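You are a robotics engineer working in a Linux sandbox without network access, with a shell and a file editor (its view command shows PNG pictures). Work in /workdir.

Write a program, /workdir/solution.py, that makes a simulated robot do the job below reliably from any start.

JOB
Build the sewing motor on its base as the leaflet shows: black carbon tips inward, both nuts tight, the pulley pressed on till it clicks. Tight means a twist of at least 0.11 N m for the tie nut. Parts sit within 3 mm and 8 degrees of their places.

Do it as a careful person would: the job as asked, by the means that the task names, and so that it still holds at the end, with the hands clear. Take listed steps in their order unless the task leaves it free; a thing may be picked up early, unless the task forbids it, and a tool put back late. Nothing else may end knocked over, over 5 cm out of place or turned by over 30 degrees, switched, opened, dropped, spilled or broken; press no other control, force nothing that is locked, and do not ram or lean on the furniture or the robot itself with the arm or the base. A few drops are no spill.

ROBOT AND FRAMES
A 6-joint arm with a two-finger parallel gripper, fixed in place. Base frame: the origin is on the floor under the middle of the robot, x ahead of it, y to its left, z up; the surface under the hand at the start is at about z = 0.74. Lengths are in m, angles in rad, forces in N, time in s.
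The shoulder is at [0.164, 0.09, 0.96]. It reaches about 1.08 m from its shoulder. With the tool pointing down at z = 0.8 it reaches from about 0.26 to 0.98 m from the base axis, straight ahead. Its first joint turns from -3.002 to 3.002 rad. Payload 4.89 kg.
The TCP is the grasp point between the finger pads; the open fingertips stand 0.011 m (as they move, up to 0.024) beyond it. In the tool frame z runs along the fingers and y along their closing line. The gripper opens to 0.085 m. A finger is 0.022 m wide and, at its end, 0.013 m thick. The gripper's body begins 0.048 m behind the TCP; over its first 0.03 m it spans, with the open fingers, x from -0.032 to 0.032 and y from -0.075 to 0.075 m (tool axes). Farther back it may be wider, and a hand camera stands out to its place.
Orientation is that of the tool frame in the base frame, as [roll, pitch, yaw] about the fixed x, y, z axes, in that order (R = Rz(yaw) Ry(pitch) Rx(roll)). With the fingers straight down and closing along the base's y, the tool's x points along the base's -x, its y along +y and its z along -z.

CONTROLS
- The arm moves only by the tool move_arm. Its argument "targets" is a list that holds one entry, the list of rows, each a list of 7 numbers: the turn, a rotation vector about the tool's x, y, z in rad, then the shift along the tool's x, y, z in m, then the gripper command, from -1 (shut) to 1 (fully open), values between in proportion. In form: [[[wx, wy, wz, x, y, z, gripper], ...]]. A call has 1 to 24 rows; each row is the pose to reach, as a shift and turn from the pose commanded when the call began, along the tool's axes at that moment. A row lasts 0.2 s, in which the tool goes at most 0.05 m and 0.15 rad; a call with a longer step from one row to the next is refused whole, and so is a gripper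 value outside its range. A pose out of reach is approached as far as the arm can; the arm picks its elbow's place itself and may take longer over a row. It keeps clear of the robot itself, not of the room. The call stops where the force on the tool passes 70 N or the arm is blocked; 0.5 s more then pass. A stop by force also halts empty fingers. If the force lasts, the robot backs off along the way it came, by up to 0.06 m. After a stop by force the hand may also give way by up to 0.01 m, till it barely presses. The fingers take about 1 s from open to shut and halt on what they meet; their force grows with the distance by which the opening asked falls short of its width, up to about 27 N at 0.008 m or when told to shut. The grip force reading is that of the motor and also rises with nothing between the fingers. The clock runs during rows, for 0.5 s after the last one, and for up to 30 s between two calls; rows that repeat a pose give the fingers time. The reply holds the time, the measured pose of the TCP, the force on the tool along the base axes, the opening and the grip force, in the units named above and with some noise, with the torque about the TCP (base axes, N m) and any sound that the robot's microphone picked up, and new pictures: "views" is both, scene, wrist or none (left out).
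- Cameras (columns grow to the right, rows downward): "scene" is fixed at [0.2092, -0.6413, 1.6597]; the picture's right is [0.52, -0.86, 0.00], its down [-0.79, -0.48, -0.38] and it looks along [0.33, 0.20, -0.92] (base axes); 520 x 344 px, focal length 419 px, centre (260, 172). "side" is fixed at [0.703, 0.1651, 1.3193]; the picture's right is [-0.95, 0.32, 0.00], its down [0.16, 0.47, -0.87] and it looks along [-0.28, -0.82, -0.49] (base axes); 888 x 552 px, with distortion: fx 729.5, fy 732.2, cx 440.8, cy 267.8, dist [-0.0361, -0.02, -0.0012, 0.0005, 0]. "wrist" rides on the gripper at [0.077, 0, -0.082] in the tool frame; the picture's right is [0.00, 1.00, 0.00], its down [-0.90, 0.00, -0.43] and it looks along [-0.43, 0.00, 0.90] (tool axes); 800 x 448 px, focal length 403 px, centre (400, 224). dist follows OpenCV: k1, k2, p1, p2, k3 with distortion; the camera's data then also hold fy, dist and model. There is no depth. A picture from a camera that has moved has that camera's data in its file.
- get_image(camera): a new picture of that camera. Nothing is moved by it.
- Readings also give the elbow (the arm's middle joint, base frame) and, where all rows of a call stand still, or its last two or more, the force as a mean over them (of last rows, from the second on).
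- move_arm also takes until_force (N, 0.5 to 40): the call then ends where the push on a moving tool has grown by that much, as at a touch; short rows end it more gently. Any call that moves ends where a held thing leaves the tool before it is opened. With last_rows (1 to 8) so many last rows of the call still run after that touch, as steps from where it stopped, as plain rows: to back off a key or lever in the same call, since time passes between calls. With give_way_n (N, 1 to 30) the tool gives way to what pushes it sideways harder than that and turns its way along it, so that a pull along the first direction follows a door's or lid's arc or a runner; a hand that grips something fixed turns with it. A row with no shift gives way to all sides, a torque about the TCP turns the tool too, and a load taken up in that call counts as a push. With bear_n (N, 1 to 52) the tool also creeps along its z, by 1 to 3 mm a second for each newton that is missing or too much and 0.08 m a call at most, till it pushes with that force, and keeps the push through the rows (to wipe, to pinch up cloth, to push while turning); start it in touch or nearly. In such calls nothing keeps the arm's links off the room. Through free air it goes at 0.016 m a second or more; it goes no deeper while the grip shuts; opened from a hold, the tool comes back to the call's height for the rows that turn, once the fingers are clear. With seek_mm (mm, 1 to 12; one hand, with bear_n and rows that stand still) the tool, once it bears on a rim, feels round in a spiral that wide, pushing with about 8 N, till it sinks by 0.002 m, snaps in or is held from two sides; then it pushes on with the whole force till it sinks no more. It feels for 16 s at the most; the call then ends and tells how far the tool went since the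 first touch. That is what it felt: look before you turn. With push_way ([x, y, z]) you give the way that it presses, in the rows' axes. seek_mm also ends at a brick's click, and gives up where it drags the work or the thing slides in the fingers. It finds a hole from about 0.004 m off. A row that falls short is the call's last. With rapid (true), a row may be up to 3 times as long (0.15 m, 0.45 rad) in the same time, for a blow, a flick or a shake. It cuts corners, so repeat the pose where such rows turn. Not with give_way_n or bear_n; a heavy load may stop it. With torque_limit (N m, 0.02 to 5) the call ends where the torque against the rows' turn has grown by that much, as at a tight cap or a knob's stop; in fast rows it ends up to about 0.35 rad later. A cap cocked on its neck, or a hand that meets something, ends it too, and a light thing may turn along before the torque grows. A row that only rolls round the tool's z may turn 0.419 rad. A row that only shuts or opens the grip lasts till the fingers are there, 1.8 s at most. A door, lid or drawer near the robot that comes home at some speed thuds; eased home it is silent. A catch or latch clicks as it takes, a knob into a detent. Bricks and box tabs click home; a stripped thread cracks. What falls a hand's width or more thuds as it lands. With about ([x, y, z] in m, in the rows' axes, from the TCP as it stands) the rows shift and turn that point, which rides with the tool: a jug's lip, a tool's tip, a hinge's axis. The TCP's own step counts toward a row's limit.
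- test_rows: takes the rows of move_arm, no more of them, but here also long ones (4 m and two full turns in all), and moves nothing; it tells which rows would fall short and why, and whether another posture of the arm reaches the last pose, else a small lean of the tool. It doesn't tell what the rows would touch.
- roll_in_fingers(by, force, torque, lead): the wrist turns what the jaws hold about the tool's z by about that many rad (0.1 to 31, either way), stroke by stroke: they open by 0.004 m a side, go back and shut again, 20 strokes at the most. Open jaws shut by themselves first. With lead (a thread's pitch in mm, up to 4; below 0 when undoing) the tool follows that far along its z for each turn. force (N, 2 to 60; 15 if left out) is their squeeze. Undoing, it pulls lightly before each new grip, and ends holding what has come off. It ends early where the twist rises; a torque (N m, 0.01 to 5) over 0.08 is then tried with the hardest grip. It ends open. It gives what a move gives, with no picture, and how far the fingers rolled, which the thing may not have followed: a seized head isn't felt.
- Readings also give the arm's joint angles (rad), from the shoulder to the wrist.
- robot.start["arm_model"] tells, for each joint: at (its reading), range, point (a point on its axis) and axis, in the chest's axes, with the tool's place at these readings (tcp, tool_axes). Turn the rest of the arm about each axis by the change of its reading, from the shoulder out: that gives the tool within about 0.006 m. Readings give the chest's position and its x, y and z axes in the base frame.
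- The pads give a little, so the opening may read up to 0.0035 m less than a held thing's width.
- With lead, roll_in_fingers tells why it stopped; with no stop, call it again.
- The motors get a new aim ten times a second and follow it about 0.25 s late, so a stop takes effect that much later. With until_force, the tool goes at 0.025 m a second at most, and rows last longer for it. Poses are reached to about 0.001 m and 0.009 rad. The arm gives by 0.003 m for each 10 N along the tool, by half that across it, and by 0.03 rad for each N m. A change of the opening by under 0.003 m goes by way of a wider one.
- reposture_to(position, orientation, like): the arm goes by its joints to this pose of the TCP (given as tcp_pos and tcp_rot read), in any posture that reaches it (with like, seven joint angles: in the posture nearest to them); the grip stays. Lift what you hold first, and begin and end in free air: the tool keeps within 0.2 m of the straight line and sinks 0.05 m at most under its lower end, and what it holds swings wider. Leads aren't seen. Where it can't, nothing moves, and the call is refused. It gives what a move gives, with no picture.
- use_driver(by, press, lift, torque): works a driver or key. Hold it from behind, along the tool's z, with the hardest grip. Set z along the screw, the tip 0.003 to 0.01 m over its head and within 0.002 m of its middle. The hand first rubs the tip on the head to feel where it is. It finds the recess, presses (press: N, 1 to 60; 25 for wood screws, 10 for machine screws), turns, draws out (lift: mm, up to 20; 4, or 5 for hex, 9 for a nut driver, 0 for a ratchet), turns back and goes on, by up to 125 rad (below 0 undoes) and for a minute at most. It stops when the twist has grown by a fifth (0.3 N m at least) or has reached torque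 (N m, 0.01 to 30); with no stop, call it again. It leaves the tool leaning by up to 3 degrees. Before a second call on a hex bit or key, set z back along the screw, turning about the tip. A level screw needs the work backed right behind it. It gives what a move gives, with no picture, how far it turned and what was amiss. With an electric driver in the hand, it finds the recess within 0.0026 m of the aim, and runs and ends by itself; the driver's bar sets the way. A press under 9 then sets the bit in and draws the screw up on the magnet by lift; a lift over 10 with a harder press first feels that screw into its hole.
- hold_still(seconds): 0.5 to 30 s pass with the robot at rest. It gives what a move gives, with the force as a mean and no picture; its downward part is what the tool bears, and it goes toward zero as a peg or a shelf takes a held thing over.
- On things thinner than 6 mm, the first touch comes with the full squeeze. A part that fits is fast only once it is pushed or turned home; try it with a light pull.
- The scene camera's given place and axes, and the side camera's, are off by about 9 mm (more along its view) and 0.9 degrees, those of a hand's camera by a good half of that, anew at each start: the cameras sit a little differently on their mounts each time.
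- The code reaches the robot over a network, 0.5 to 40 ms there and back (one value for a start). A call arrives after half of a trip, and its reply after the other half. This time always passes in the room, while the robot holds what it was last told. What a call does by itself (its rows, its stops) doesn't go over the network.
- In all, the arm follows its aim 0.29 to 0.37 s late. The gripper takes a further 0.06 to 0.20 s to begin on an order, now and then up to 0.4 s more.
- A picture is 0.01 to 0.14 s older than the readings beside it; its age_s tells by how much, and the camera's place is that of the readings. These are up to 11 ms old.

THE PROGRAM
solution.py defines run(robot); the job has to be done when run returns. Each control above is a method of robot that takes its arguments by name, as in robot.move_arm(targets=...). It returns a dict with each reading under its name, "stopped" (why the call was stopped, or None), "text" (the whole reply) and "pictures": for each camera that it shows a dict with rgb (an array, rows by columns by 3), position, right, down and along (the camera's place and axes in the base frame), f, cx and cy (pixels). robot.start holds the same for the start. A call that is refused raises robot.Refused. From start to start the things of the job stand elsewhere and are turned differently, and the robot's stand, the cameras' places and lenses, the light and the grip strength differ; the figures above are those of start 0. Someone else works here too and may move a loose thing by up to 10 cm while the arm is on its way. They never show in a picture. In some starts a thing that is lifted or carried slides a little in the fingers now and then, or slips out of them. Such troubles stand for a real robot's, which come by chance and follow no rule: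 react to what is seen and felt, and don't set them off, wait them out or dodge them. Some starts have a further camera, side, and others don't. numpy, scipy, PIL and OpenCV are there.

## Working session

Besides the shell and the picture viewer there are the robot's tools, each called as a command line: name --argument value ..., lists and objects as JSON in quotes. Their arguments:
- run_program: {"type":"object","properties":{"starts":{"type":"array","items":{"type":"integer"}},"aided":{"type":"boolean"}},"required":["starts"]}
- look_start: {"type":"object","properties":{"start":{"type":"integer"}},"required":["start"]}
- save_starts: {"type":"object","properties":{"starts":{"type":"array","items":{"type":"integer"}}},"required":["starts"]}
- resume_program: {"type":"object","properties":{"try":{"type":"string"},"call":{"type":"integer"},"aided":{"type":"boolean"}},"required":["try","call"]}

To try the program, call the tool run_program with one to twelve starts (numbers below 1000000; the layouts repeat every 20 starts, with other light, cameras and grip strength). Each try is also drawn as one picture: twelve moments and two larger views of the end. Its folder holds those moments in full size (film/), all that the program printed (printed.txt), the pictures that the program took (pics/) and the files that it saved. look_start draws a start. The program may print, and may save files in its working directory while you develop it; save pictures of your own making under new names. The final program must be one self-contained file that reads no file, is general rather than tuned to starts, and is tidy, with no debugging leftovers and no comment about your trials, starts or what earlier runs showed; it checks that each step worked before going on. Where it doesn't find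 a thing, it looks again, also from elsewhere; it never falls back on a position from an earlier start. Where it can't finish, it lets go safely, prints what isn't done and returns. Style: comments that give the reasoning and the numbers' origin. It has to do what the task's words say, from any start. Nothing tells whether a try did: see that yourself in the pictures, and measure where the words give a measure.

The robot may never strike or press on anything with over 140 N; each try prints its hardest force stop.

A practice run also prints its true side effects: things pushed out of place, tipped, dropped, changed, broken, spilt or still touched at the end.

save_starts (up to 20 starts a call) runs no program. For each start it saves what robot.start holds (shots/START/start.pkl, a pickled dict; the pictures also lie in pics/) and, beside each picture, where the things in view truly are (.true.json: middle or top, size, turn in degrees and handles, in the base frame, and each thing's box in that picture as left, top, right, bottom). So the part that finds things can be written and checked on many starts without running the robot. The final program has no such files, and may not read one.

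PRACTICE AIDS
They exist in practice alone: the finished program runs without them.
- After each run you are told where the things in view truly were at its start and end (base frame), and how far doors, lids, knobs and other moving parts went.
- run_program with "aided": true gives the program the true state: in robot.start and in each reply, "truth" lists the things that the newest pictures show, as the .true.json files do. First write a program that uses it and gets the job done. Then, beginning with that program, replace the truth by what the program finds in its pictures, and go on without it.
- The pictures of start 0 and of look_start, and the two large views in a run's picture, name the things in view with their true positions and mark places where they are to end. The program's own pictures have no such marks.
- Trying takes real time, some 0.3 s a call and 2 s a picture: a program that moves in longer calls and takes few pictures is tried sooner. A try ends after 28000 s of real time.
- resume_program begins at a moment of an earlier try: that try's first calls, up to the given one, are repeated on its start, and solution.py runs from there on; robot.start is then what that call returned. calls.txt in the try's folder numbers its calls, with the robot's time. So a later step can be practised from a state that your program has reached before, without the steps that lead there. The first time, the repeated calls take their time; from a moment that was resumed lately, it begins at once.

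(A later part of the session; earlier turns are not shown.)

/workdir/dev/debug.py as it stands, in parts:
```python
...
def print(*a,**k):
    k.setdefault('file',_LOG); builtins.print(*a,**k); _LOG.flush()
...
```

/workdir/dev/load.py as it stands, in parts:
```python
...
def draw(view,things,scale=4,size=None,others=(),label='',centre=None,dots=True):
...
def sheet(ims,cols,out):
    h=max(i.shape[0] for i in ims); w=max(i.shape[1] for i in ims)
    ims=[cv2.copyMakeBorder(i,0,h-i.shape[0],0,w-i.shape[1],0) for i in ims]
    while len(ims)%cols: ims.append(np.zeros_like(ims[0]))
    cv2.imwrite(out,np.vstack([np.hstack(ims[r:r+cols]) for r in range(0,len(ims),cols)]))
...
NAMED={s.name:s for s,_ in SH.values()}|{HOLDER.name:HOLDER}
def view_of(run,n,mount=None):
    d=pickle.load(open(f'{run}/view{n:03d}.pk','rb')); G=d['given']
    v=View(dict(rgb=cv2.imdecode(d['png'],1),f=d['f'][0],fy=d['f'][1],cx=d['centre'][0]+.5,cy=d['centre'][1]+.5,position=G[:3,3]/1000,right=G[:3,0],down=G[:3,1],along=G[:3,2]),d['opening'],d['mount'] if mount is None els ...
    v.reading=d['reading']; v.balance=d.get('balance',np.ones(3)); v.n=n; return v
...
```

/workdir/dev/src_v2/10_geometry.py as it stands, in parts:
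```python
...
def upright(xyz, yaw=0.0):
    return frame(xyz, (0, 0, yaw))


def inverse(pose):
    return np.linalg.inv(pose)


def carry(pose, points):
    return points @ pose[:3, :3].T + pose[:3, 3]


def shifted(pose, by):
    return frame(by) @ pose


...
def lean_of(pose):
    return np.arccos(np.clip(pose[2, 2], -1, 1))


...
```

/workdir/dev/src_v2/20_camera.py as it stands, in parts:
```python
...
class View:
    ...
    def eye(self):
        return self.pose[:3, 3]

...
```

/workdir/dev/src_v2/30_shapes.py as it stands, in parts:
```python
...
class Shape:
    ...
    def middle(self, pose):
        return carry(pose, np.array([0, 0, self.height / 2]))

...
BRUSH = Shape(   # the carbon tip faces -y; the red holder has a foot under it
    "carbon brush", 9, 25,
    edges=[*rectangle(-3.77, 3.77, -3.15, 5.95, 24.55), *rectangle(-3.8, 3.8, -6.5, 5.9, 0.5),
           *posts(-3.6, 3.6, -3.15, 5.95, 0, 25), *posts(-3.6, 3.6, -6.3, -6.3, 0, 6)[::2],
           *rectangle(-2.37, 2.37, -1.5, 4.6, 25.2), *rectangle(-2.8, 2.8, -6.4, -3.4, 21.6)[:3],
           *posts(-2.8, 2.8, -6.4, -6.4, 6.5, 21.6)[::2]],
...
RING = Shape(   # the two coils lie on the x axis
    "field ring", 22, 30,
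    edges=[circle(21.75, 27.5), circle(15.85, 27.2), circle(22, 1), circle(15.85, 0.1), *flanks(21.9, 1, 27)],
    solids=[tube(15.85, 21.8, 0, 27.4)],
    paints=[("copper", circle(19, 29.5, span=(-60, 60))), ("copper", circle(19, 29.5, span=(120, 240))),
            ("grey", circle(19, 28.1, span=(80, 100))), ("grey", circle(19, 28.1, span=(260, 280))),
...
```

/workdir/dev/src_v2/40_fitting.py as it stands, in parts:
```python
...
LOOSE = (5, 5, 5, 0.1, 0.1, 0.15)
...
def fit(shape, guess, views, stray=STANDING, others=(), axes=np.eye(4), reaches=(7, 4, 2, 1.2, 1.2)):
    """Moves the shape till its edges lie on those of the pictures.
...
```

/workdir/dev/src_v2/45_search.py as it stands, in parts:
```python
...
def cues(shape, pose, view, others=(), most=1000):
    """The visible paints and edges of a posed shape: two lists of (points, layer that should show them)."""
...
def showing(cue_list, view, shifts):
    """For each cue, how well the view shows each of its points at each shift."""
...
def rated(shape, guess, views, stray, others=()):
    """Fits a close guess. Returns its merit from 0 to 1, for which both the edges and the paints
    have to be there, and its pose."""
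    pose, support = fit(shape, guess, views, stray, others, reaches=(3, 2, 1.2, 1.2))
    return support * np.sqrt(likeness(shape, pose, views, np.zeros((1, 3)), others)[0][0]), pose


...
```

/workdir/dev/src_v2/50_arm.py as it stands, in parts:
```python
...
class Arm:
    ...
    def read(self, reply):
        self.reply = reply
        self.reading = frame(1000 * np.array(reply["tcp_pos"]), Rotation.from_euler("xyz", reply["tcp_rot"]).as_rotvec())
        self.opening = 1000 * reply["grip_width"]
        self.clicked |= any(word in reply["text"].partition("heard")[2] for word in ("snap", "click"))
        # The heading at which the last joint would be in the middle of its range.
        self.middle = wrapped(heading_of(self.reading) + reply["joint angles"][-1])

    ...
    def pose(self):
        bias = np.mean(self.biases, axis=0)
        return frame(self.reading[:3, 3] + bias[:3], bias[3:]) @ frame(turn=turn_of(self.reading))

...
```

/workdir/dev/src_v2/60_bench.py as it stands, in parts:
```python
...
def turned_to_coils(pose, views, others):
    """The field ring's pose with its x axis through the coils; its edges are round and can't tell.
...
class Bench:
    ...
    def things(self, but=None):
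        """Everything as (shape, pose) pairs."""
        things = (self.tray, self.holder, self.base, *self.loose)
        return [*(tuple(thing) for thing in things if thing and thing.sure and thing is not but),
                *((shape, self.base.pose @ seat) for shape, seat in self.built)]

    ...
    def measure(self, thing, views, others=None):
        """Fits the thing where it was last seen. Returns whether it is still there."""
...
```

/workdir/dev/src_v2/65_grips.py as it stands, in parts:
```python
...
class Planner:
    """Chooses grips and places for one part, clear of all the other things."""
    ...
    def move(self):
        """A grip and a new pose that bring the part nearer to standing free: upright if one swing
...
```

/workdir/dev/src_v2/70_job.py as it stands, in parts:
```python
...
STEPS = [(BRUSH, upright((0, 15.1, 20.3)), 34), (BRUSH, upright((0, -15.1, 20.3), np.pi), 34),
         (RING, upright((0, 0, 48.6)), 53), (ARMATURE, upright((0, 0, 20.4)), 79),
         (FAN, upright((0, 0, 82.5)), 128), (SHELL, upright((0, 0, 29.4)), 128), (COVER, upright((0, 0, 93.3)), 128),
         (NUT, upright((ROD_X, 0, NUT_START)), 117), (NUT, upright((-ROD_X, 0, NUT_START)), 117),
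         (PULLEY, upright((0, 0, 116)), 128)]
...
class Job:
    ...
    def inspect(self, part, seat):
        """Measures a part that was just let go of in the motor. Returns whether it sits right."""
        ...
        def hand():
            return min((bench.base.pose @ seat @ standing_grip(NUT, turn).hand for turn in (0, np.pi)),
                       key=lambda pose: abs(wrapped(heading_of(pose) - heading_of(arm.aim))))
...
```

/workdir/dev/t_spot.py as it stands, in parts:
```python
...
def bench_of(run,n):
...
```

run_program --starts '[26,30,34,37,23,25,27,32,33,35]' --aided true

```text
start 26: the program ran to its end; ended at 780 s after 267 calls; force stops 0; side effects: none; picture: runs/018_start26/film.png
truly, at the start (base frame, m): motor base middle [0.605, -0.384, 0.798], turned -154.0 degrees; carbon brush middle [0.449, -0.464, 0.758], turned -135.0 degrees; carbon brush middle [0.414, -0.497, 0.758], turned -135.0 degrees; field ring middle [0.548, -0.586, 0.761], turned 45.0 degrees; armature middle [0.484, -0.649, 0.799], turned 45.0 degrees; motor fan middle [0.489, -0.526, 0.752], turned 45.0 degrees; motor shell middle [0.423, -0.709, 0.78], turned -135.0 degrees; end cover middle [0.424, -0.596, 0.756], turned 45.0 degrees; tie nut middle [0.36, -0.551, 0.754], turned 45.0 degrees; tie nut middle [0.317, -0.594, 0.754], turned 45.0 degrees; belt pulley middle [0.357, -0.656, 0.754], turned 45.0 degrees
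truly, at the end (base frame, m): motor base middle [0.605, -0.384, 0.798], turned -154.0 degrees; carbon brush middle [0.598, -0.37, 0.773], turned 26.0 degrees; carbon brush middle [0.611, -0.397, 0.773], turned -154.0 degrees; field ring middle [0.605, -0.383, 0.804], turned 26.0 degrees; armature middle [0.605, -0.384, 0.814], turned -114.0 degrees; motor fan middle [0.49, -0.528, 0.752], turned 44.0 degrees; motor shell middle [0.424, -0.71, 0.78], turned -136.0 degrees; end cover middle [0.425, -0.597, 0.756], turned 44.0 degrees; tie nut middle [0.361, -0.553, 0.754], turned 44.0 degrees; tie nut middle [0.318, -0.595, 0.754], turned 44.0 degrees; belt pulley middle [0.358, -0.657, 0.754], turned 44.0 degrees; motor parts tray middle [0.438, -0.596, 0.754], turned -136.0 degrees; leaflet middle [0.703, -0.7, 0.873], turned -134.0 degrees; yellow t-shirt middle [0.994, -0.359, 0.777]
built 4

start 30: the program ran to its end; ended at 681 s after 235 calls; force stops 0; side effects: none; picture: runs/018_start30/film.png
truly, at the start (base frame, m): motor base middle [0.621, -0.44, 0.798], turned -148.0 degrees; carbon brush middle [0.445, -0.46, 0.758], turned -135.0 degrees; carbon brush middle [0.412, -0.494, 0.758], turned -135.0 degrees; field ring middle [0.546, -0.581, 0.761], turned 45.0 degrees; armature middle [0.482, -0.645, 0.799], turned 45.0 degrees; motor fan middle [0.486, -0.522, 0.752], turned 45.0 degrees; motor shell middle [0.422, -0.705, 0.78], turned -135.0 degrees; end cover middle [0.422, -0.592, 0.756], turned 45.0 degrees; tie nut middle [0.357, -0.548, 0.754], turned 45.0 degrees; tie nut middle [0.315, -0.59, 0.754], turned 45.0 degrees; belt pulley middle [0.356, -0.653, 0.754], turned 45.0 degrees; motor parts tray middle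 [0.435, -0.59, 0.754], turned -135.0 degrees
truly, at the end (base frame, m): motor base middle [0.621, -0.44, 0.798], turned -148.0 degrees; carbon brush middle [0.614, -0.428, 0.773], turned 32.0 degrees; carbon brush middle [0.629, -0.453, 0.773], turned -148.0 degrees; field ring middle [0.621, -0.44, 0.804], turned 32.0 degrees; armature middle [0.621, -0.44, 0.814], turned 159.0 degrees; motor fan middle [0.486, -0.522, 0.752], turned 45.0 degrees; motor shell middle [0.422, -0.705, 0.78], turned -135.0 degrees; end cover middle [0.422, -0.592, 0.756], turned 45.0 degrees; tie nut middle [0.357, -0.548, 0.754], turned 45.0 degrees; tie nut middle [0.315, -0.59, 0.754], turned 45.0 degrees; belt pulley middle [0.356, -0.653, 0.754], turned 45.0 degrees; leaflet middle [0.778, -0.66, 0.873], turned -135.0 degrees; motor parts tray middle [0.435, -0.59, 0.754], turned -135.0 degrees; yellow t-shirt middle [0.994, -0.359, 0.777]
built 4

start 34: the program ran to its end; ended at 1315 s after 356 calls; force stops 0; side effects: none; picture: runs/018_start34/film.png
truly, at the start (base frame, m): motor base middle [0.586, -0.397, 0.798], turned -146.0 degrees; carbon brush middle [0.445, -0.46, 0.758], turned -135.0 degrees; carbon brush middle [0.411, -0.494, 0.758], turned -135.0 degrees; field ring middle [0.546, -0.581, 0.761], turned 45.0 degrees; armature middle [0.482, -0.645, 0.799], turned 45.0 degrees; motor fan middle [0.486, -0.522, 0.752], turned 45.0 degrees; motor shell middle [0.422, -0.705, 0.78], turned -135.0 degrees; end cover middle [0.422, -0.592, 0.756], turned 45.0 degrees; tie nut middle [0.357, -0.548, 0.754], turned 45.0 degrees; tie nut middle [0.315, -0.591, 0.754], turned 45.0 degrees; belt pulley middle [0.356, -0.653,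 0.754], turned 45.0 degrees
truly, at the end (base frame, m): motor base middle [0.586, -0.397, 0.798], turned -146.0 degrees; carbon brush middle [0.594, -0.41, 0.773], turned -146.0 degrees; carbon brush middle [0.578, -0.385, 0.773], turned 34.0 degrees; field ring middle [0.586, -0.397, 0.804], turned 34.0 degrees; armature middle [0.586, -0.398, 0.814], turned -163.0 degrees; motor fan middle [0.486, -0.522, 0.752], turned 45.0 degrees; motor shell middle [0.422, -0.705, 0.78], turned -135.0 degrees; end cover middle [0.422, -0.592, 0.756], turned 45.0 degrees; tie nut middle [0.357, -0.548, 0.754], turned 45.0 degrees; tie nut middle [0.315, -0.59, 0.754], turned 45.0 degrees; belt pulley middle [0.356, -0.653, 0.754], turned 45.0 degrees; leaflet middle [0.78, -0.619, 0.873], turned -141.0 degrees; motor parts tray middle [0.435, -0.591, 0.754], turned -135.0 degrees
built 4

start 37: the program ran to its end; ended at 742 s after 259 calls; force stops 0; side effects: none; picture: runs/018_start37/film.png
truly, at the start (base frame, m): motor base middle [0.628, -0.412, 0.798], turned -105.0 degrees; carbon brush middle [0.445, -0.462, 0.758], turned -135.0 degrees; carbon brush middle [0.411, -0.495, 0.758], turned -135.0 degrees; field ring middle [0.546, -0.583, 0.761], turned 45.0 degrees; armature middle [0.482, -0.647, 0.799], turned 45.0 degrees; motor fan middle [0.486, -0.524, 0.752], turned 45.0 degrees; motor shell middle [0.422, -0.707, 0.78], turned -135.0 degrees; end cover middle [0.422, -0.594, 0.756], turned 45.0 degrees; tie nut middle [0.357, -0.55, 0.754], turned 45.0 degrees; tie nut middle [0.314, -0.592, 0.754], turned 45.0 degrees; belt pulley middle [0.355, -0.654, 0.754], turned 45.0 degrees; motor parts tray middle [0.435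, -0.592, 0.754], turned -135.0 degrees
truly, at the end (base frame, m): motor base middle [0.628, -0.412, 0.798], turned -105.0 degrees; carbon brush middle [0.615, -0.409, 0.773], turned 75.0 degrees; carbon brush middle [0.643, -0.416, 0.773], turned -105.0 degrees; field ring middle [0.628, -0.413, 0.804], turned 74.0 degrees; armature middle [0.629, -0.413, 0.814], turned 4.0 degrees; motor fan middle [0.486, -0.524, 0.752], turned 45.0 degrees; motor shell middle [0.422, -0.707, 0.78], turned -135.0 degrees; end cover middle [0.422, -0.594, 0.756], turned 45.0 degrees; tie nut middle [0.357, -0.55, 0.754], turned 45.0 degrees; tie nut middle [0.314, -0.592, 0.754], turned 45.0 degrees; belt pulley middle [0.355, -0.655, 0.754], turned 45.0 degrees; leaflet middle [0.721, -0.72, 0.873], turned -148.0 degrees; motor parts tray middle [0.435, -0.592, 0.754], turned -135.0 degrees; yellow t-shirt middle [0.994, -0.359, 0.777]
built 4

start 23: the program ran to its end; ended at 1320 s after 361 calls; force stops 0; side effects: none; picture: runs/018_start23/film.png
truly, at the start (base frame, m): motor base middle [0.605, -0.425, 0.798], turned -127.0 degrees; carbon brush middle [0.446, -0.459, 0.758], turned -141.0 degrees; carbon brush middle [0.409, -0.489, 0.758], turned -141.0 degrees; field ring middle [0.532, -0.591, 0.761], turned 39.0 degrees; armature middle [0.462, -0.647, 0.799], turned 39.0 degrees; motor fan middle [0.48, -0.526, 0.752], turned 39.0 degrees; motor shell middle [0.396, -0.701, 0.78], turned -141.0 degrees; end cover middle [0.408, -0.588, 0.756], turned 39.0 degrees; tie nut middle [0.348, -0.537, 0.754], turned 39.0 degrees; tie nut middle [0.302, -0.575, 0.754], turned 39.0 degrees; belt pulley middle [0.335, -0.641, 0.754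], turned 39.0 degrees; motor parts tray middle [0.421, -0.588, 0.754], turned -141.0 degrees
truly, at the end (base frame, m): motor base middle [0.605, -0.425, 0.798], turned -127.0 degrees; carbon brush middle [0.594, -0.416, 0.773], turned 53.0 degrees; carbon brush middle [0.617, -0.434, 0.773], turned -128.0 degrees; field ring middle [0.605, -0.424, 0.804], turned 54.0 degrees; armature middle [0.462, -0.647, 0.799], turned 39.0 degrees; motor fan middle [0.48, -0.526, 0.752], turned 39.0 degrees; motor shell middle [0.396, -0.701, 0.78], turned -141.0 degrees; end cover middle [0.408, -0.588, 0.756], turned 39.0 degrees; tie nut middle [0.348, -0.537, 0.754], turned 39.0 degrees; tie nut middle [0.302, -0.575, 0.754], turned 39.0 degrees; belt pulley middle [0.336, -0.641, 0.754], turned 39.0 degrees; leaflet middle [0.741, -0.673, 0.873], turned -144.0 degrees; motor parts tray middle [0.421, -0.588, 0.754], turned -141.0 degrees; yellow t-shirt middle [0.994, -0.359, 0.777]
built 3

start 25: the program ran to its end; ended at 1082 s after 274 calls; force stops 0; side effects: motor brush0 on the floor; picture: runs/018_start25/film.png
truly, at the start (base frame, m): motor base middle [0.593, -0.369, 0.798], turned -152.0 degrees; carbon brush middle [0.442, -0.456, 0.758], turned -136.0 degrees; carbon brush middle [0.408, -0.489, 0.758], turned -136.0 degrees; field ring middle [0.54, -0.579, 0.761], turned 44.0 degrees; armature middle [0.476, -0.642, 0.799], turned 44.0 degrees; motor fan middle [0.482, -0.519, 0.752], turned 44.0 degrees; motor shell middle [0.414, -0.701, 0.78], turned -136.0 degrees; end cover middle [0.416, -0.588, 0.756], turned 44.0 degrees; tie nut middle [0.352, -0.543, 0.754], turned 44.0 degrees; tie nut middle [0.309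, -0.584, 0.754], turned 44.0 degrees; belt pulley middle [0.349, -0.647, 0.754], turned 44.0 degrees
truly, at the end (base frame, m): motor base middle [0.593, -0.369, 0.798], turned -152.0 degrees; carbon brush middle [0.408, -0.015, 0.004], turned 167.0 degrees; carbon brush middle [0.6, -0.382, 0.773], turned -152.0 degrees; field ring middle [0.593, -0.369, 0.804], turned 28.0 degrees; armature middle [0.593, -0.369, 0.814], turned -111.0 degrees; motor fan middle [0.483, -0.52, 0.752], turned 44.0 degrees; motor shell middle [0.415, -0.702, 0.78], turned -136.0 degrees; end cover middle [0.418, -0.589, 0.756], turned 44.0 degrees; tie nut middle [0.353, -0.544, 0.754], turned 44.0 degrees; tie nut middle [0.31, -0.585, 0.754], turned 44.0 degrees; belt pulley middle [0.35, -0.648, 0.754], turned 44.0 degrees; motor parts tray middle [0.43, -0.587, 0.754], turned -136.0 degrees; leaflet middle [0.796, -0.632, 0.873], turned -127.0 degrees
gave up carbon brush
built 3

start 27: the program ran to its end; ended at 860 s after 285 calls; force stops 0; side effects: none; picture: runs/018_start27/film.png
truly, at the start (base frame, m): motor base middle [0.598, -0.381, 0.798], turned -130.0 degrees; carbon brush middle [0.445, -0.46, 0.758], turned -135.0 degrees; carbon brush middle [0.412, -0.494, 0.758], turned -135.0 degrees; field ring middle [0.546, -0.581, 0.761], turned 45.0 degrees; armature middle [0.482, -0.645, 0.799], turned 45.0 degrees; motor fan middle [0.486, -0.522, 0.752], turned 45.0 degrees; motor shell middle [0.422, -0.705, 0.78], turned -135.0 degrees; end cover middle [0.422, -0.592, 0.756], turned 45.0 degrees; tie nut middle [0.357, -0.548, 0.754], turned 45.0 degrees; tie nut middle [0.315, -0.59, 0.754], turned 45.0 degrees; belt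 pulley middle [0.356, -0.653, 0.754], turned 45.0 degrees; motor parts tray middle [0.435, -0.59, 0.754], turned -135.0 degrees
truly, at the end (base frame, m): motor base middle [0.598, -0.381, 0.798], turned -130.0 degrees; carbon brush middle [0.585, -0.371, 0.773], turned 50.0 degrees; carbon brush middle [0.609, -0.391, 0.773], turned -130.0 degrees; field ring middle [0.598, -0.38, 0.804], turned 50.0 degrees; armature middle [0.598, -0.381, 0.814], turned -55.0 degrees; motor fan middle [0.487, -0.522, 0.752], turned 45.0 degrees; motor shell middle [0.423, -0.705, 0.78], turned -135.0 degrees; end cover middle [0.423, -0.592, 0.756], turned 45.0 degrees; tie nut middle [0.358, -0.548, 0.754], turned 45.0 degrees; tie nut middle [0.315, -0.591, 0.754], turned 45.0 degrees; belt pulley middle [0.357, -0.653, 0.754], turned 45.0 degrees; motor parts tray middle [0.436, -0.591, 0.754], turned -135.0 degrees; leaflet middle [0.738, -0.705, 0.873], turned -131.0 degrees; yellow t-shirt middle [0.994, -0.359, 0.777]
built 4

start 32: the program ran to its end; ended at 853 s after 286 calls; force stops 0; side effects: none; picture: runs/018_start32/film.png
truly, at the start (base frame, m): motor base middle [0.583, -0.396, 0.798], turned -155.0 degrees; carbon brush middle [0.445, -0.46, 0.758], turned -135.0 degrees; carbon brush middle [0.412, -0.494, 0.758], turned -135.0 degrees; field ring middle [0.546, -0.581, 0.761], turned 45.0 degrees; armature middle [0.482, -0.645, 0.799], turned 45.0 degrees; motor fan middle [0.486, -0.522, 0.752], turned 45.0 degrees; motor shell middle [0.422, -0.705, 0.78], turned -135.0 degrees; end cover middle [0.422, -0.592, 0.756], turned 45.0 degrees; tie nut middle [0.357, -0.548, 0.754], turned 45.0 degrees; tie nut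 middle [0.315, -0.59, 0.754], turned 45.0 degrees; belt pulley middle [0.356, -0.653, 0.754], turned 45.0 degrees
truly, at the end (base frame, m): motor base middle [0.583, -0.396, 0.798], turned -155.0 degrees; carbon brush middle [0.576, -0.383, 0.773], turned 25.0 degrees; carbon brush middle [0.59, -0.41, 0.773], turned -155.0 degrees; field ring middle [0.583, -0.396, 0.804], turned 24.0 degrees; armature middle [0.583, -0.397, 0.814], turned 5.0 degrees; motor fan middle [0.486, -0.522, 0.752], turned 45.0 degrees; motor shell middle [0.422, -0.705, 0.78], turned -135.0 degrees; end cover middle [0.422, -0.592, 0.756], turned 45.0 degrees; tie nut middle [0.357, -0.548, 0.754], turned 45.0 degrees; tie nut middle [0.315, -0.59, 0.754], turned 45.0 degrees; belt pulley middle [0.356, -0.653, 0.754], turned 45.0 degrees; motor parts tray middle [0.435, -0.59, 0.754], turned -135.0 degrees; leaflet middle [0.698, -0.688, 0.873], turned -138.0 degrees
built 4

start 33: the program ran to its end; ended at 1331 s after 384 calls; force stops 0; side effects: none; picture: runs/018_start33/film.png
truly, at the start (base frame, m): motor base middle [0.624, -0.428, 0.798], turned -129.0 degrees; carbon brush middle [0.445, -0.46, 0.758], turned -135.0 degrees; carbon brush middle [0.411, -0.494, 0.758], turned -135.0 degrees; field ring middle [0.546, -0.581, 0.761], turned 45.0 degrees; armature middle [0.482, -0.645, 0.799], turned 45.0 degrees; motor fan middle [0.486, -0.522, 0.752], turned 45.0 degrees; motor shell middle [0.422, -0.705, 0.78], turned -135.0 degrees; end cover middle [0.422, -0.592, 0.756], turned 45.0 degrees; tie nut middle [0.357, -0.548, 0.754], turned 45.0 degrees; tie nut middle [0.315, -0.591, 0.754], turned 45.0 degrees; belt pulley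 middle [0.356, -0.653, 0.754], turned 45.0 degrees
truly, at the end (base frame, m): motor base middle [0.624, -0.428, 0.798], turned -129.0 degrees; carbon brush middle [0.446, -0.467, 0.75], turned -132.0 degrees; carbon brush middle [0.636, -0.438, 0.773], turned -129.0 degrees; field ring middle [0.624, -0.428, 0.804], turned 52.0 degrees; armature middle [0.624, -0.428, 0.814], turned -178.0 degrees; motor fan middle [0.486, -0.522, 0.752], turned 45.0 degrees; motor shell middle [0.422, -0.705, 0.78], turned -135.0 degrees; end cover middle [0.422, -0.592, 0.756], turned 45.0 degrees; tie nut middle [0.357, -0.548, 0.754], turned 45.0 degrees; tie nut middle [0.314, -0.591, 0.754], turned 45.0 degrees; belt pulley middle [0.355, -0.653, 0.754], turned 45.0 degrees; leaflet middle [0.705, -0.699, 0.873], turned -129.0 degrees; motor parts tray middle [0.435, -0.591, 0.754], turned -135.0 degrees; yellow t-shirt middle [0.994, -0.359, 0.777]
gave up carbon brush
built 3

start 35: the program ran to its end; ended at 958 s after 305 calls; force stops 0; side effects: none; picture: runs/018_start35/film.png
truly, at the start (base frame, m): motor base middle [0.602, -0.421, 0.798], turned -149.0 degrees; carbon brush middle [0.445, -0.46, 0.758], turned -135.0 degrees; carbon brush middle [0.411, -0.494, 0.758], turned -135.0 degrees; field ring middle [0.546, -0.581, 0.761], turned 45.0 degrees; armature middle [0.482, -0.645, 0.799], turned 45.0 degrees; motor fan middle [0.486, -0.522, 0.752], turned 45.0 degrees; motor shell middle [0.422, -0.705, 0.78], turned -135.0 degrees; end cover middle [0.422, -0.592, 0.756], turned 45.0 degrees; tie nut middle [0.357, -0.548, 0.754], turned 45.0 degrees; tie nut middle [0.315, -0.591, 0.754], turned 45.0 degrees; belt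 pulley middle [0.356, -0.653, 0.754], turned 45.0 degrees; motor parts tray middle [0.435, -0.591, 0.754], turned -135.0 degrees
truly, at the end (base frame, m): motor base middle [0.602, -0.421, 0.798], turned -149.0 degrees; carbon brush middle [0.594, -0.408, 0.773], turned 31.0 degrees; carbon brush middle [0.61, -0.434, 0.773], turned -150.0 degrees; field ring middle [0.602, -0.421, 0.804], turned 32.0 degrees; armature middle [0.603, -0.421, 0.814], turned -13.0 degrees; motor fan middle [0.487, -0.522, 0.752], turned 45.0 degrees; motor shell middle [0.424, -0.706, 0.78], turned -135.0 degrees; end cover middle [0.423, -0.593, 0.756], turned 45.0 degrees; tie nut middle [0.358, -0.549, 0.754], turned 45.0 degrees; tie nut middle [0.315, -0.592, 0.754], turned 45.0 degrees; belt pulley middle [0.357, -0.654, 0.754], turned 45.0 degrees; leaflet middle [0.674, -0.697, 0.873], turned -135.0 degrees; motor parts tray middle [0.436, -0.591, 0.754], turned -135.0 degrees; yellow t-shirt middle [0.994, -0.359, 0.777]
built 4
```

```bash
cd /workdir; cat > dev/lg2.sh <<'EOF'
#!/bin/bash
# usage: lg2.sh prefix starts... ; only the recovery story
p=$1; shift
for k in "$@"; do echo "--- $k"; grep "DROP\|TRUE\| move \|!!\|GAVE\|r16\|inspect.*False\|Error" runs/${p}_start$k/log.txt | grep -v "left the fingers\|left the tool" | sed 's/carbon //; s/motor //; s/field //; s/belt //; s/tie //; s/end cover/cover/; s/  */ /g; s/ | view/ v/; s/Mishap: the//; s/ hand \[.*//' | cut -c1-${W:-100}; done
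EOF
chmod +x dev/lg2.sh; dev/lg2.sh 018 33 23 25 34 | grep -v "r16"
```

```text
--- 33
DROP brush 23 32
 TRUE brush err [ 0.1 0.9 -0.3] tilt 90 est 90
140 move brush lean 90 -> 90 swing 0 w 24.7 to [-96. -80. 9.3]
 TRUE brush err [ 0.6 0.4 -0.8] tilt 90 est 90
244 move brush lean 90 -> 0 swing 42 w 12.4 to [-96. -80. 18.]
 TRUE brush err [ 0.3 0.7 -0.8] tilt 90 est 90
340 move brush lean 90 -> 90 swing 0 w 12.4 to [-96. -80. 9.3]
378 !! take  fingers did not close on the brush v 36
 TRUE brush err [ 0.7 0.7 -0.8] tilt 90 est 90
434 move brush lean 90 -> 90 swing 0 w 12.4 to [-96. -80. 9.3]
 TRUE brush err [ 0.6 0.1 -0.2] tilt 90 est 90
528 move brush lean 90 -> 90 swing 0 w 12.4 to [-96. -80. 9.31]
568 !! take  fingers did not close on the brush v 52
 TRUE brush err [ 0.5 0.2 -0.8] tilt 90 est 90
623 move brush lean 90 -> 90 swing 0 w 12.4 to [-96. -80. 9.3]
662 !! take  fingers did not close on the brush v 60
 TRUE brush err [-0. -0.2 -0.8] tilt 90 est 90
719 move brush lean 90 -> 0 swing 42 w 12.4 to [-96. -80. 18.]
748 !! take Mishap: something is not where it was v 67
 TRUE armature err [ 0.2 0.2 -0.1] tilt 0 est 0
790 move brush lean 90 -> 0 swing 42 w 12.4 to [-96. -80. 18.]
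 TRUE brush err [ 0.1 -0.2 -0.8] tilt 90 est 90
870 move brush lean 90 -> 90 swing 0 w 24.7 to [-96. -80. 9.3]
923 !! mount Stuck: the brush would not go into its place v 83
GAVE UP the brush would not go into its place
DROP armature 4 17
 TRUE armature err [ 0.2 0.4 -1.2] tilt 90 est 90
1082 move armature lean 90 -> 90 swing 0 w 28.9 to [-48. -64. 19.93]
 TRUE armature err [-0. 0.5 -0.2] tilt 90 est 90
1180 move armature lean 90 -> 0 swing 48 w 28.9 to [ 4.92 71.87 59. ]
 TRUE armature err [ 0.3 -0.2 -0.1] tilt 0 est 0
--- 23
DROP brush 14 29
 TRUE brush err [ 0.1 1. -0.1] tilt 90 est 91
406 move brush lean 91 -> 90 swing 1 w 7.6 to [-96. -80. 11.47]
 TRUE brush err [ 0.3 1.2 -0.4] tilt 90 est 90
514 move brush lean 90 -> 0 swing 42 w 7.6 to [-96. -80. 18.]
 TRUE brush err [-0.4 0.5 0.3] tilt 0 est 0
DROP brush 3 13
 TRUE brush err [-0.5 0.1 -0.4] tilt 90 est 90
733 move brush lean 90 -> 90 swing 0 w 24.7 to [-80. -80. 9.3]
 TRUE brush err [ 0.2 0.2 -0.4] tilt 90 est 90
831 move brush lean 90 -> 0 swing 48 w 12.4 to [-64. -64. 18.]
 TRUE brush err [0.6 0.7 0.3] tilt 0 est 0
 TRUE brush err [-0.2 0.8 -0.3] tilt 90 est 90
1014 move brush lean 90 -> 90 swing 0 w 7.5 to [-48. -80. 11.45]
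 TRUE brush err [ 0.3 0.7 -0.3] tilt 90 est 90
1120 move brush lean 90 -> 0 swing 48 w 7.5 to [-64. -64. 18.]
 TRUE brush err [0.4 0.1 0.3] tilt 0 est 0
--- 25
DROP brush 13 29
629 !! find Stuck: the brush is not to be found v 57
 TRUE brush err [101.9 80.6 66.7] tilt 0 est 0
GAVE UP the brush is not to be found
DROP armature 9 18
 TRUE armature err [-0.1 -0.1 -0.4] tilt 86 est 86
804 move armature lean 86 -> 86 swing 0 w 28.9 to [-64. -80. 21.37]
 TRUE armature err [-0.1 0.2 -0.1] tilt 90 est 90
912 move armature lean 90 -> 0 swing 48 w 28.9 to [ 5.1 72.02 59. ]
 TRUE armature err [-0.5 -0.4 -0.1] tilt 0 est 0
--- 34
DROP brush 11 29
 TRUE brush err [ 0.1 0.3 -0.6] tilt 82 est 83
138 move brush lean 83 -> 90 swing 4 w 13.7 to [-48. -64. 10.55]
 TRUE brush err [ 0.4 0.2 -0.9] tilt 90 est 90
238 move brush lean 90 -> 0 swing 42 w 12.4 to [-64. -80. 18.]
 TRUE brush err [-0.2 -0.5 -0.2] tilt 0 est 0
388 inspect brush False 0.37 [-0.67 14.82 24.08] lean 0.8 yaw 3.6 view 40
 TRUE brush err [-0.8 -0.1 0. ] tilt 0 est 2
DROP brush 1 12
 TRUE brush err [ 0.2 0. -0.8] tilt 90 est 90
910 move brush lean 90 -> 0 swing 42 w 7.5 to [-64. -80. 18.]
 TRUE brush err [-0. -0.4 -0.2] tilt 0 est 0
DROP armature 2 21
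 TRUE armature err [-0.4 -0.2 -0.3] tilt 31 est 31
1172 move armature lean 31 -> 0 swing 2 w 28.9 to [ 5.09 72.19 59. ]
 TRUE armature err [ 0.5 -0.5 -0.2] tilt 0 est 0
```

```bash
cd /workdir; sed -n '/^244 move/,/^378/p;/^719 move/,/^870/p' runs/018_start33/log.txt | cut -c1-150 | grep -v r150; echo; sed -n '/^831 move/,/^1014/p' runs/018_start23/log.txt | cut -c1-150| grep -v r150; echo;  sed -n '/^238 move/,/DROP/p' runs/018_start34/log.txt | cut -c1-130| grep -v r150
```

```text
244 move carbon brush lean 90 -> 0 swing 42 w 12.4 to [-96. -80.  18.]
284 take == carbon brush at [ 454.43 -474.4   749.18] w 12.4 F 41.2 view 28
286 go ;heard: thud
286 !! carry_to Mishap: the carbon brush has left the fingers | view 28 hand [ 435.89 -456.11  905.39] w 0.0
Starting the step afresh: the carbon brush has left the fingers.
340 spot carbon brush r16 views 32-34 merit 0.57 mid [ 444.28 -446.28  749.18] lean 90
340 find carbon brush [ 450.53 -457.11  749.18] lean 90 view 34
   TRUE carbon brush err [ 0.3  0.7 -0.8] tilt 90 est 90
340 move carbon brush lean 90 -> 90 swing 0 w 12.4 to [-96.  -80.    9.3]
378 !! take Mishap: the fingers did not close on the carbon brush | view 36 hand [ 443.2  -444.42  777.6 ] w 0.0
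719 move carbon brush lean 90 -> 0 swing 42 w 12.4 to [-96. -80.  18.]
   measure armature views [67] sup 0.55 moved [2.15 3.38 0.  ] [-0. -0.  0.]
748 !! take Mishap: something is not where it was | view 67 hand [ 426.11 -443.03  904.68] w 22.3
Starting the step afresh: something is not where it was.
790 spot armature r16 views 71-73 merit 0.62 mid [ 482.23 -644.82  798.88] lean 0
790 find armature [ 482.23 -644.82  745.38] lean 0 view 73
   TRUE armature err [ 0.2  0.2 -0.1] tilt 0 est 0
790 move carbon brush lean 90 -> 0 swing 42 w 12.4 to [-96. -80.  18.]
   measure armature views [74] sup 0.56 moved [ 0.98 -3.69  0.  ] [-0.    0.   -0.01]
810 take == carbon brush at [ 437.23 -466.54  749.18] w 12.7 F 40.9 view 75
815 !! go Mishap: stopped in row 14: the held thing left the tool; the commanded pose is now the measured one | view 75 hand [ 438.8  -445.21  905.57]
Starting the step afresh: stopped in row 14: the held thing left the tool; the commanded pose is now the measured one.
817 !! carry_to Mishap: the carbon brush has left the fingers | view 75 hand [ 438.4  -445.01  906.37] w 0.1
870 spot carbon brush r16 views 79-81 merit 0.62 mid [ 413.14 -464.17  749.18] lean 90

831 move carbon brush lean 90 -> 0 swing 48 w 12.4 to [-64. -64.  18.]
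876 take == carbon brush at [ 441.94 -468.01  749.56] w 12.7 F 30.1 view 79
888 feel [-163.53   95.39    6.  ] lean 0.3 yaw -104.4  
937 spot carbon brush r16 views 83-85 merit 0.62 mid [ 430.59 -497.28  758.26] lean 0
937 find carbon brush [ 430.59 -497.28  745.76] lean 0 view 85
   TRUE carbon brush err [0.6 0.7 0.3] tilt 0 est 0
   measure tie nut views [86] sup 0.42 moved [ 0.39  0.15 -0.  ] [-0.    0.    0.02]
955 take == carbon brush at [ 430.7  -497.38  745.76] w 12.9 F 30.3 view 87
961 !! go Mishap: stopped in row 14: the held thing left the tool; the commanded pose is now the measured one | view 87 hand [ 617.97 -433.11  918.83]
Starting the step afresh: stopped in row 14: the held thing left the tool; the commanded pose is now the measured one.
962 !! carry_to Mishap: the carbon brush has left the fingers | view 87 hand [ 617.97 -433.11  918.83] w 0.1
1014 spot carbon brush r16 views 91-93 merit 0.50 mid [ 474.75 -494.19  751.71] lean 90

238 move carbon brush lean 90 -> 0 swing 42 w 12.4 to [-64. -80.  18.]
   measure armature views [27] sup 0.43 moved [-1.5   3.41  0.  ] [ 0.   -0.   -0.11]
273 take == carbon brush at [ 435.38 -508.34  749.09] w 12.2 F 41.6 view 28
285 feel [-185.05   15.79    6.38] lean 0.1 yaw -139.1  
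342 spot carbon brush r16 views 32-34 merit 0.57 mid [ 423.77 -488.49  757.79] lean 0
342 find carbon brush [ 423.77 -488.49  745.29] lean 0 view 34
   TRUE carbon brush err [-0.2 -0.5 -0.2] tilt 0 est 0
359 take == carbon brush at [ 423.67 -488.69  745.29] w 13.0 F 41.8 view 36
376 feel [ 0.19 15.2  28.2 ] lean 0.2 yaw 0.2  
379 seek [ 0.01 15.15 20.3 ] lean 0.5 yaw 0.2 stopped in row 4: it sank and bears agai
380 feel [ 0.17 15.09 20.3 ] lean 0.3 yaw 0.2  
388 inspect carbon brush False 0.37 [-0.67 14.82 24.08] lean 0.8 yaw 3.6 view 40
437 spot carbon brush r16 views 44-46 merit 0.33 mid [ 577.23 -385.14  773.01] lean 2
513 spot carbon brush r16 views 50-52 merit 0.32 mid [ 577.27 -385.22  773.15] lean 3
668 spot carbon brush r16 views 62-64 merit 0.17 mid [ 478.39 -638.28  804.09] lean 90
817 spot carbon brush r16 views 74-76 merit 0.19 mid [ 473.17 -643.61  811.66] lean 173
817 find carbon brush [ 576.89 -385.42  760.52] lean 2 view 76
   TRUE carbon brush err [-0.8 -0.1  0. ] tilt 0 est 2
855 take == carbon brush at [ 445.47 -460.37  745.29] w 12.8 F 42.3 view 78
DROP carbon brush 1 12
```

```bash
cd /workdir; for k in 26 30 37 27 32 35; do echo "-- $k"; grep " move \|!! take\|!! insert\|inspect.*False" runs/018_start$k/log.txt | sed 's/carbon //; s/  */ /g; s/ | view.*//; s/ move//; s/lean //' | cut -c1-70; done
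```

```text
-- 26
91 !! insert Mishap: the brush has left the fingers
143 brush 90 -> 0 swing 48 w 12.4 to [-96. -80. 18.]
301 !! insert Mishap: the brush has left the fingers
459 !! insert Mishap: the armature has left the fingers
511 armature 84 -> 90 swing 16 w 28.9 to [-64. -80. 19.94]
622 armature 90 -> 0 swing 48 w 28.9 to [ 5.08 71.85 59. ]
-- 30
99 !! insert Mishap: the brush has left the fingers
214 !! insert Mishap: the brush has left the fingers
265 brush 90 -> 0 swing 48 w 12.4 to [-64. -64. 18.]
459 !! insert Mishap: the armature has left the fingers
510 armature 90 -> 0 swing 48 w 28.9 to [ 4.98 72.5 59. ]
-- 37
101 !! insert Mishap: the brush has left the fingers
230 brush 89 -> 90 swing 1 w 7.6 to [-96. -80. 11.46]
334 brush 89 -> 0 swing 42 w 7.7 to [-96. -80. 18.]
507 !! insert Mishap: the brush has left the fingers
651 !! insert Mishap: the armature has left the fingers
-- 27
90 !! insert Mishap: the brush has left the fingers
136 brush 0 -> 0 swing 13 w 7.6 to [ 64. -48. 18.]
291 !! insert Mishap: the brush has left the fingers
343 brush 90 -> 0 swing 35 w 7.5 to [-32. -64. 18.]
635 !! insert Mishap: the armature has left the fingers
687 armature 30 -> 0 swing 15 w 28.9 to [ 5.08 72.55 59. ]
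-- 32
88 !! insert Mishap: the brush has left the fingers
218 !! insert Mishap: the brush has left the fingers
270 brush 90 -> 0 swing 48 w 12.4 to [-64. -64. 18.]
545 !! insert Mishap: the armature has left the fingers
597 armature 90 -> 90 swing 0 w 28.9 to [-64. 64. 19.93]
701 armature 90 -> 0 swing 48 w 28.9 to [ 5.03 72.1 59. ]
-- 35
101 !! insert Mishap: the brush has left the fingers
212 !! insert Mishap: the brush has left the fingers
264 brush 93 -> 0 swing 51 w 7.6 to [-64. -64. 18.]
374 brush 180 -> 90 swing 42 w 7.6 to [-64. -80. 12.]
483 brush 90 -> 0 swing 35 w 7.5 to [-64. -80. 18.]
695 !! insert Mishap: the armature has left the fingers
745 armature 31 -> 0 swing 15 w 28.9 to [ 5.32 72.14 59. ]
```

```bash
cd /workdir; cat > /tmp/p.py <<'EOF'
exec(open('dev/t_spot.py').read().split("if __name__")[0])
run='runs/018_start34'; b=bench_of(run,40); ims=[]
p=b.base.pose@STEPS[0][1]; others=[t for t in b.things() if t[0] is not BRUSH]
for ns in ((39,40),(44,45,46)):
    V=[view_of(run,n) for n in ns]; m,q=rated(BRUSH,p,V,(2,2,3,0.03,0.03,0.1),others); print(m,fit(BRUSH,q,V,LOOSE,others,reaches=(1.2,))[1],(inverse(b.base.pose)@q)[:3,3],V[0].balance)
    for v in V:
        print([round(float(x.mean()),2) for x in showing(cues(BRUSH,q,v,others)[0],v,np.zeros((1,3)))])
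        ims.append(draw(v,[(BRUSH,q)],size=280,others=others))
sheet(ims,5,'v/a.png')
EOF
python /tmp/p.py; grep -h "inspect carbon" runs/01[68]_*/log.txt | awk '{print $6}' | sort | tr '\n' ' '
```

```text
0.3698357460058956 0.4392175596592256 [-0.66 14.56 23.75] [1.02 1.   1.01]
[1.0, 0.25, 1.0, 0.31, 1.0]
[1.0, 0.4, 0.69, 0.73, 1.0]
0.36251865165423913 0.4625355403928288 [-0.01 15.21 20.83] [1.03 1.   1.01]
[1.0, 0.17, 0.87, 0.75, 1.0]
[1.0, 0.5, 0.47, 0.14]
[1.0, 0.59, 0.55, 0.25]
0.37 0.41 0.44 0.44 0.46 0.48 0.48 0.49 0.49 0.50 0.51 0.52 0.53 0.53 0.53 0.54 0.55 0.55 0.55 0.55 0.58 0.59 0.59 0.59 0.59 0.60 0.62 0.62 0.62 0.62 0.63 0.63 0.63 0.64 0.64 0.64 0.66 0.66 0.66 0.66 0.68 0.72 
```

View /workdir/v/a.png

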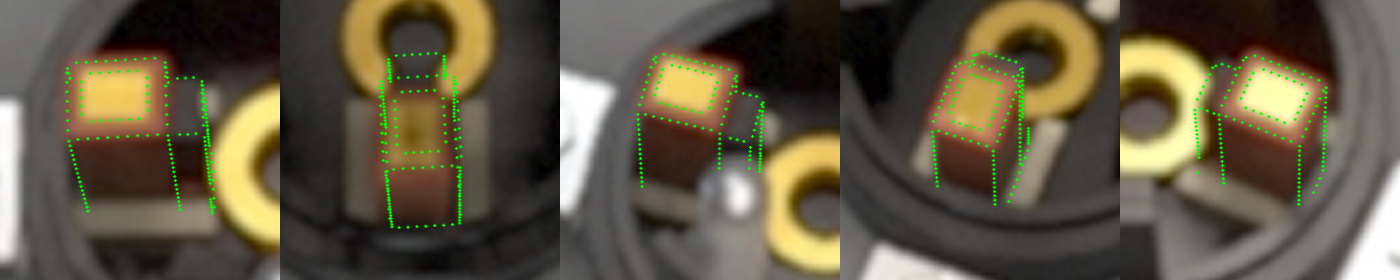

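```bash
cd /workdir; cat > dev/t_insp3.py <<'EOF'
exec(open('dev/t_spot.py').read().split("if __name__")[0])
from collections import defaultdict
import re
R=defaultdict(list)
for run in sorted(glob.glob('runs/01[68]_start*')):
    for l in open(run+'/log.txt'):
        m=re.match(r'\d+ inspect (.*) (True|False) \S+ \[(.*)\].* view (\d+)',l)
        if not m: continue
        shape,n=NAMED[m[1]],int(m[4]); xyz=np.array(m[3].split(),float)
        b=bench_of(run,n); V=[view_of(run,k) for k in (n-1,n)]
        seat=min((s for sh,s,_ in STEPS if sh is shape),key=lambda s:np.linalg.norm(s[:3,3]-xyz))
        b.measure(b.base,V); goal=b.base.pose@seat
        part=min((t for t in b.loose if t.shape is shape),key=lambda t:np.linalg.norm(t.pose[:3,3]-goal[:3,3])); others=b.things(but=part)
        if shape is RING: goal=turned_to_coils(goal,V,others)
        st=eval(sys.argv[1])
        f=[rated(shape,shifted(goal,(0,0,r)),V,st,others) for r in (0,4,8,-4)]
        if shape is BRUSH: f.append(rated(shape,goal@upright((0,0,0),np.pi),V,st,others))
        off=inverse(goal)@f[0][1]
        R[shape.name].append((f[0][0],f[0][0]-max(x[0] for x in f[1:]),np.linalg.norm(shape.middle(off)-shape.middle(np.eye(4))),np.degrees(lean_of(off))))
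for k,a in R.items():
    a=np.array(a); print(k.ljust(13),len(a),'merit',np.percentile(a[:,0],[0,10,50]),'margin',np.percentile(a[:,1],[0,10,50]),'off',np.percentile(a[:,2],[50,100]),'lean',np.percentile(a[:,3],[50,100]))
EOF
python dev/t_insp3.py "(0.5,0.5,0.25,0.02,0.02,0.1)" > /tmp/1.txt & python dev/t_insp3.py "(0.3,0.3,0.1,0.01,0.01,0.1)" > /tmp/2.txt; wait; cat /tmp/1.txt; echo; cat /tmp/2.txt
```

```text
carbon brush  42 merit [0.32 0.39 0.5 ] margin [-0.05  0.02  0.05] off [0.57 0.9 ] lean [0.78 1.43]
field ring    22 merit [0.47 0.48 0.59] margin [0.03 0.05 0.07] off [0.5  0.84] lean [1.06 1.97]
armature      21 merit [0.44 0.52 0.58] margin [0.08 0.1  0.14] off [0.41 0.55] lean [0.16 0.33]
motor fan     12 merit [0.58 0.6  0.64] margin [0.18 0.19 0.25] off [0.44 0.7 ] lean [0.46 0.89]
motor shell   11 merit [0.58 0.59 0.67] margin [0.24 0.26 0.28] off [0.52 0.79] lean [0.12 0.31]
end cover     11 merit [0.73 0.75 0.8 ] margin [0.35 0.38 0.43] off [0.67 0.86] lean [0.26 0.47]
tie nut       20 merit [0.45 0.56 0.64] margin [0.15 0.23 0.3 ] off [0.3  0.73] lean [0.43 1.02]
belt pulley   9 merit [0.62 0.66 0.71] margin [0.2  0.22 0.29] off [0.53 0.65] lean [0.31 1.08]

carbon brush  42 merit [0.32 0.39 0.49] margin [-0.05  0.02  0.06] off [0.49 0.82] lean [0.46 0.93]
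field ring    22 merit [0.46 0.47 0.57] margin [0.02 0.05 0.1 ] off [0.43 0.79] lean [0.57 1.06]
armature      21 merit [0.43 0.51 0.57] margin [0.08 0.11 0.13] off [0.35 0.47] lean [0.18 0.32]
motor fan     12 merit [0.58 0.6  0.64] margin [0.21 0.22 0.26] off [0.42 0.66] lean [0.28 0.51]
motor shell   11 merit [0.57 0.59 0.67] margin [0.24 0.26 0.28] off [0.47 0.6 ] lean [0.19 0.27]
end cover     11 merit [0.73 0.75 0.8 ] margin [0.41 0.42 0.44] off [0.64 0.79] lean [0.26 0.4 ]
tie nut       20 merit [0.43 0.55 0.63] margin [0.13 0.22 0.29] off [0.21 0.31] lean [0.25 0.43]
belt pulley   9 merit [0.58 0.63 0.69] margin [0.16 0.2  0.28] off [0.25 0.53] lean [0.24 0.56]
```

```bash
cd /workdir; cat > /tmp/p.py <<'EOF'
exec(open('dev/t_spot.py').read().split("if __name__")[0])
run='runs/018_start33'; ims=[]
for n in (36,52,28,75):
    b=bench_of(run,n); part=[t for t in b.loose if t.shape is BRUSH and lean_of(t.pose)>1][0]
    g,q=Planner(b,part).move(); hand=part.pose@g.hand; T=inverse(b.tray.pose)
    print(n,'mid in tray',carry(T,part.middle),'axis',(T@part.pose)[:3,2],'w',g.width,g.opening,'hand z',hand[2,3],'swing',180-np.degrees(lean_of(hand)),'waist in hand',carry(inverse(g.hand),np.array([0,0,18.])),'real hand',(view_of(run,n).hand)[:3,3],hand[:3,3])
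    v=view_of(run,n); ims.append(draw(v,[(BRUSH,part.pose)],size=300))
sheet(ims,4,'v/a.png')
EOF
python /tmp/p.py; grep -B1 -A1 "did not close" runs/018_start33/log.txt | cut -c1-120 | head -8; grep -n "" runs/018_start33/calls.txt | awk '$0~/ 37[4-9]\./' | cut -c1-260 | head
```

```text
36 mid in tray [-108.58  -95.28    9.3 ] axis [-0.26 -0.97 -0.  ] w 12.350000009154712 22.350000009154712 hand z 775.431055350859 swing 0.0 waist in hand [ 4.    0.22 26.25] real hand [ 443.01 -445.59  787.15] [ 443.34 -445.09  775.43]
52 mid in tray [-116.89  -91.76    9.88] axis [-0.26 -0.97 -0.  ] w 12.375806654158964 22.375806654158964 hand z 776.0029059079959 swing 0.0 waist in hand [ 4.    0.22 26.25] real hand [ 451.89 -441.65  788.17] [ 451.7 -441.7  776. ]
28 mid in tray [-95.84 -80.74   9.3 ] axis [-0. -1. -0.] w 12.350000003803599 22.3500000038036 hand z 771.7383678453048 swing 42.0 waist in hand [ 9.    0.22 22.25] real hand [ 435.45 -456.01  788.12] [ 435.73 -456.05  771.74]
75 mid in tray [-93.58 -97.7    9.3 ] axis [-0.35 -0.94 -0.  ] w 12.350000012527232 22.350000012527232 hand z 771.7383652461184 swing 42.0 waist in hand [ 9.   -0.22 22.25] real hand [ 426.8  -442.89  787.31] [ 426.43 -442.67  771.74]
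340 move carbon brush lean 90 -> 90 swing 0 w 12.4 to [-96.  -80.    9.3]
378 !! take Mishap: the fingers did not close on the carbon brush | view 36 hand [ 443.2  -444.42  777.6 ] w 0.0
Starting the step afresh: the fingers did not close on the carbon brush.
393 spot carbon brush r150 views 37-39 merit 0.56 mid [ 448.54 -444.41  749.18] lean 90
--
528 move carbon brush lean 90 -> 90 swing 0 w 12.4 to [-96.   -80.     9.31]
568 !! take Mishap: the fingers did not close on the carbon brush | view 52 hand [ 451.71 -440.74  777.59] w 0.0
Starting the step afresh: the fingers did not close on the carbon brush.
96:96 375.0 s move_arm
97:97 376.0 s move_arm
98:98 377.7 s move_arm
99:99 379.3 s move_arm
```

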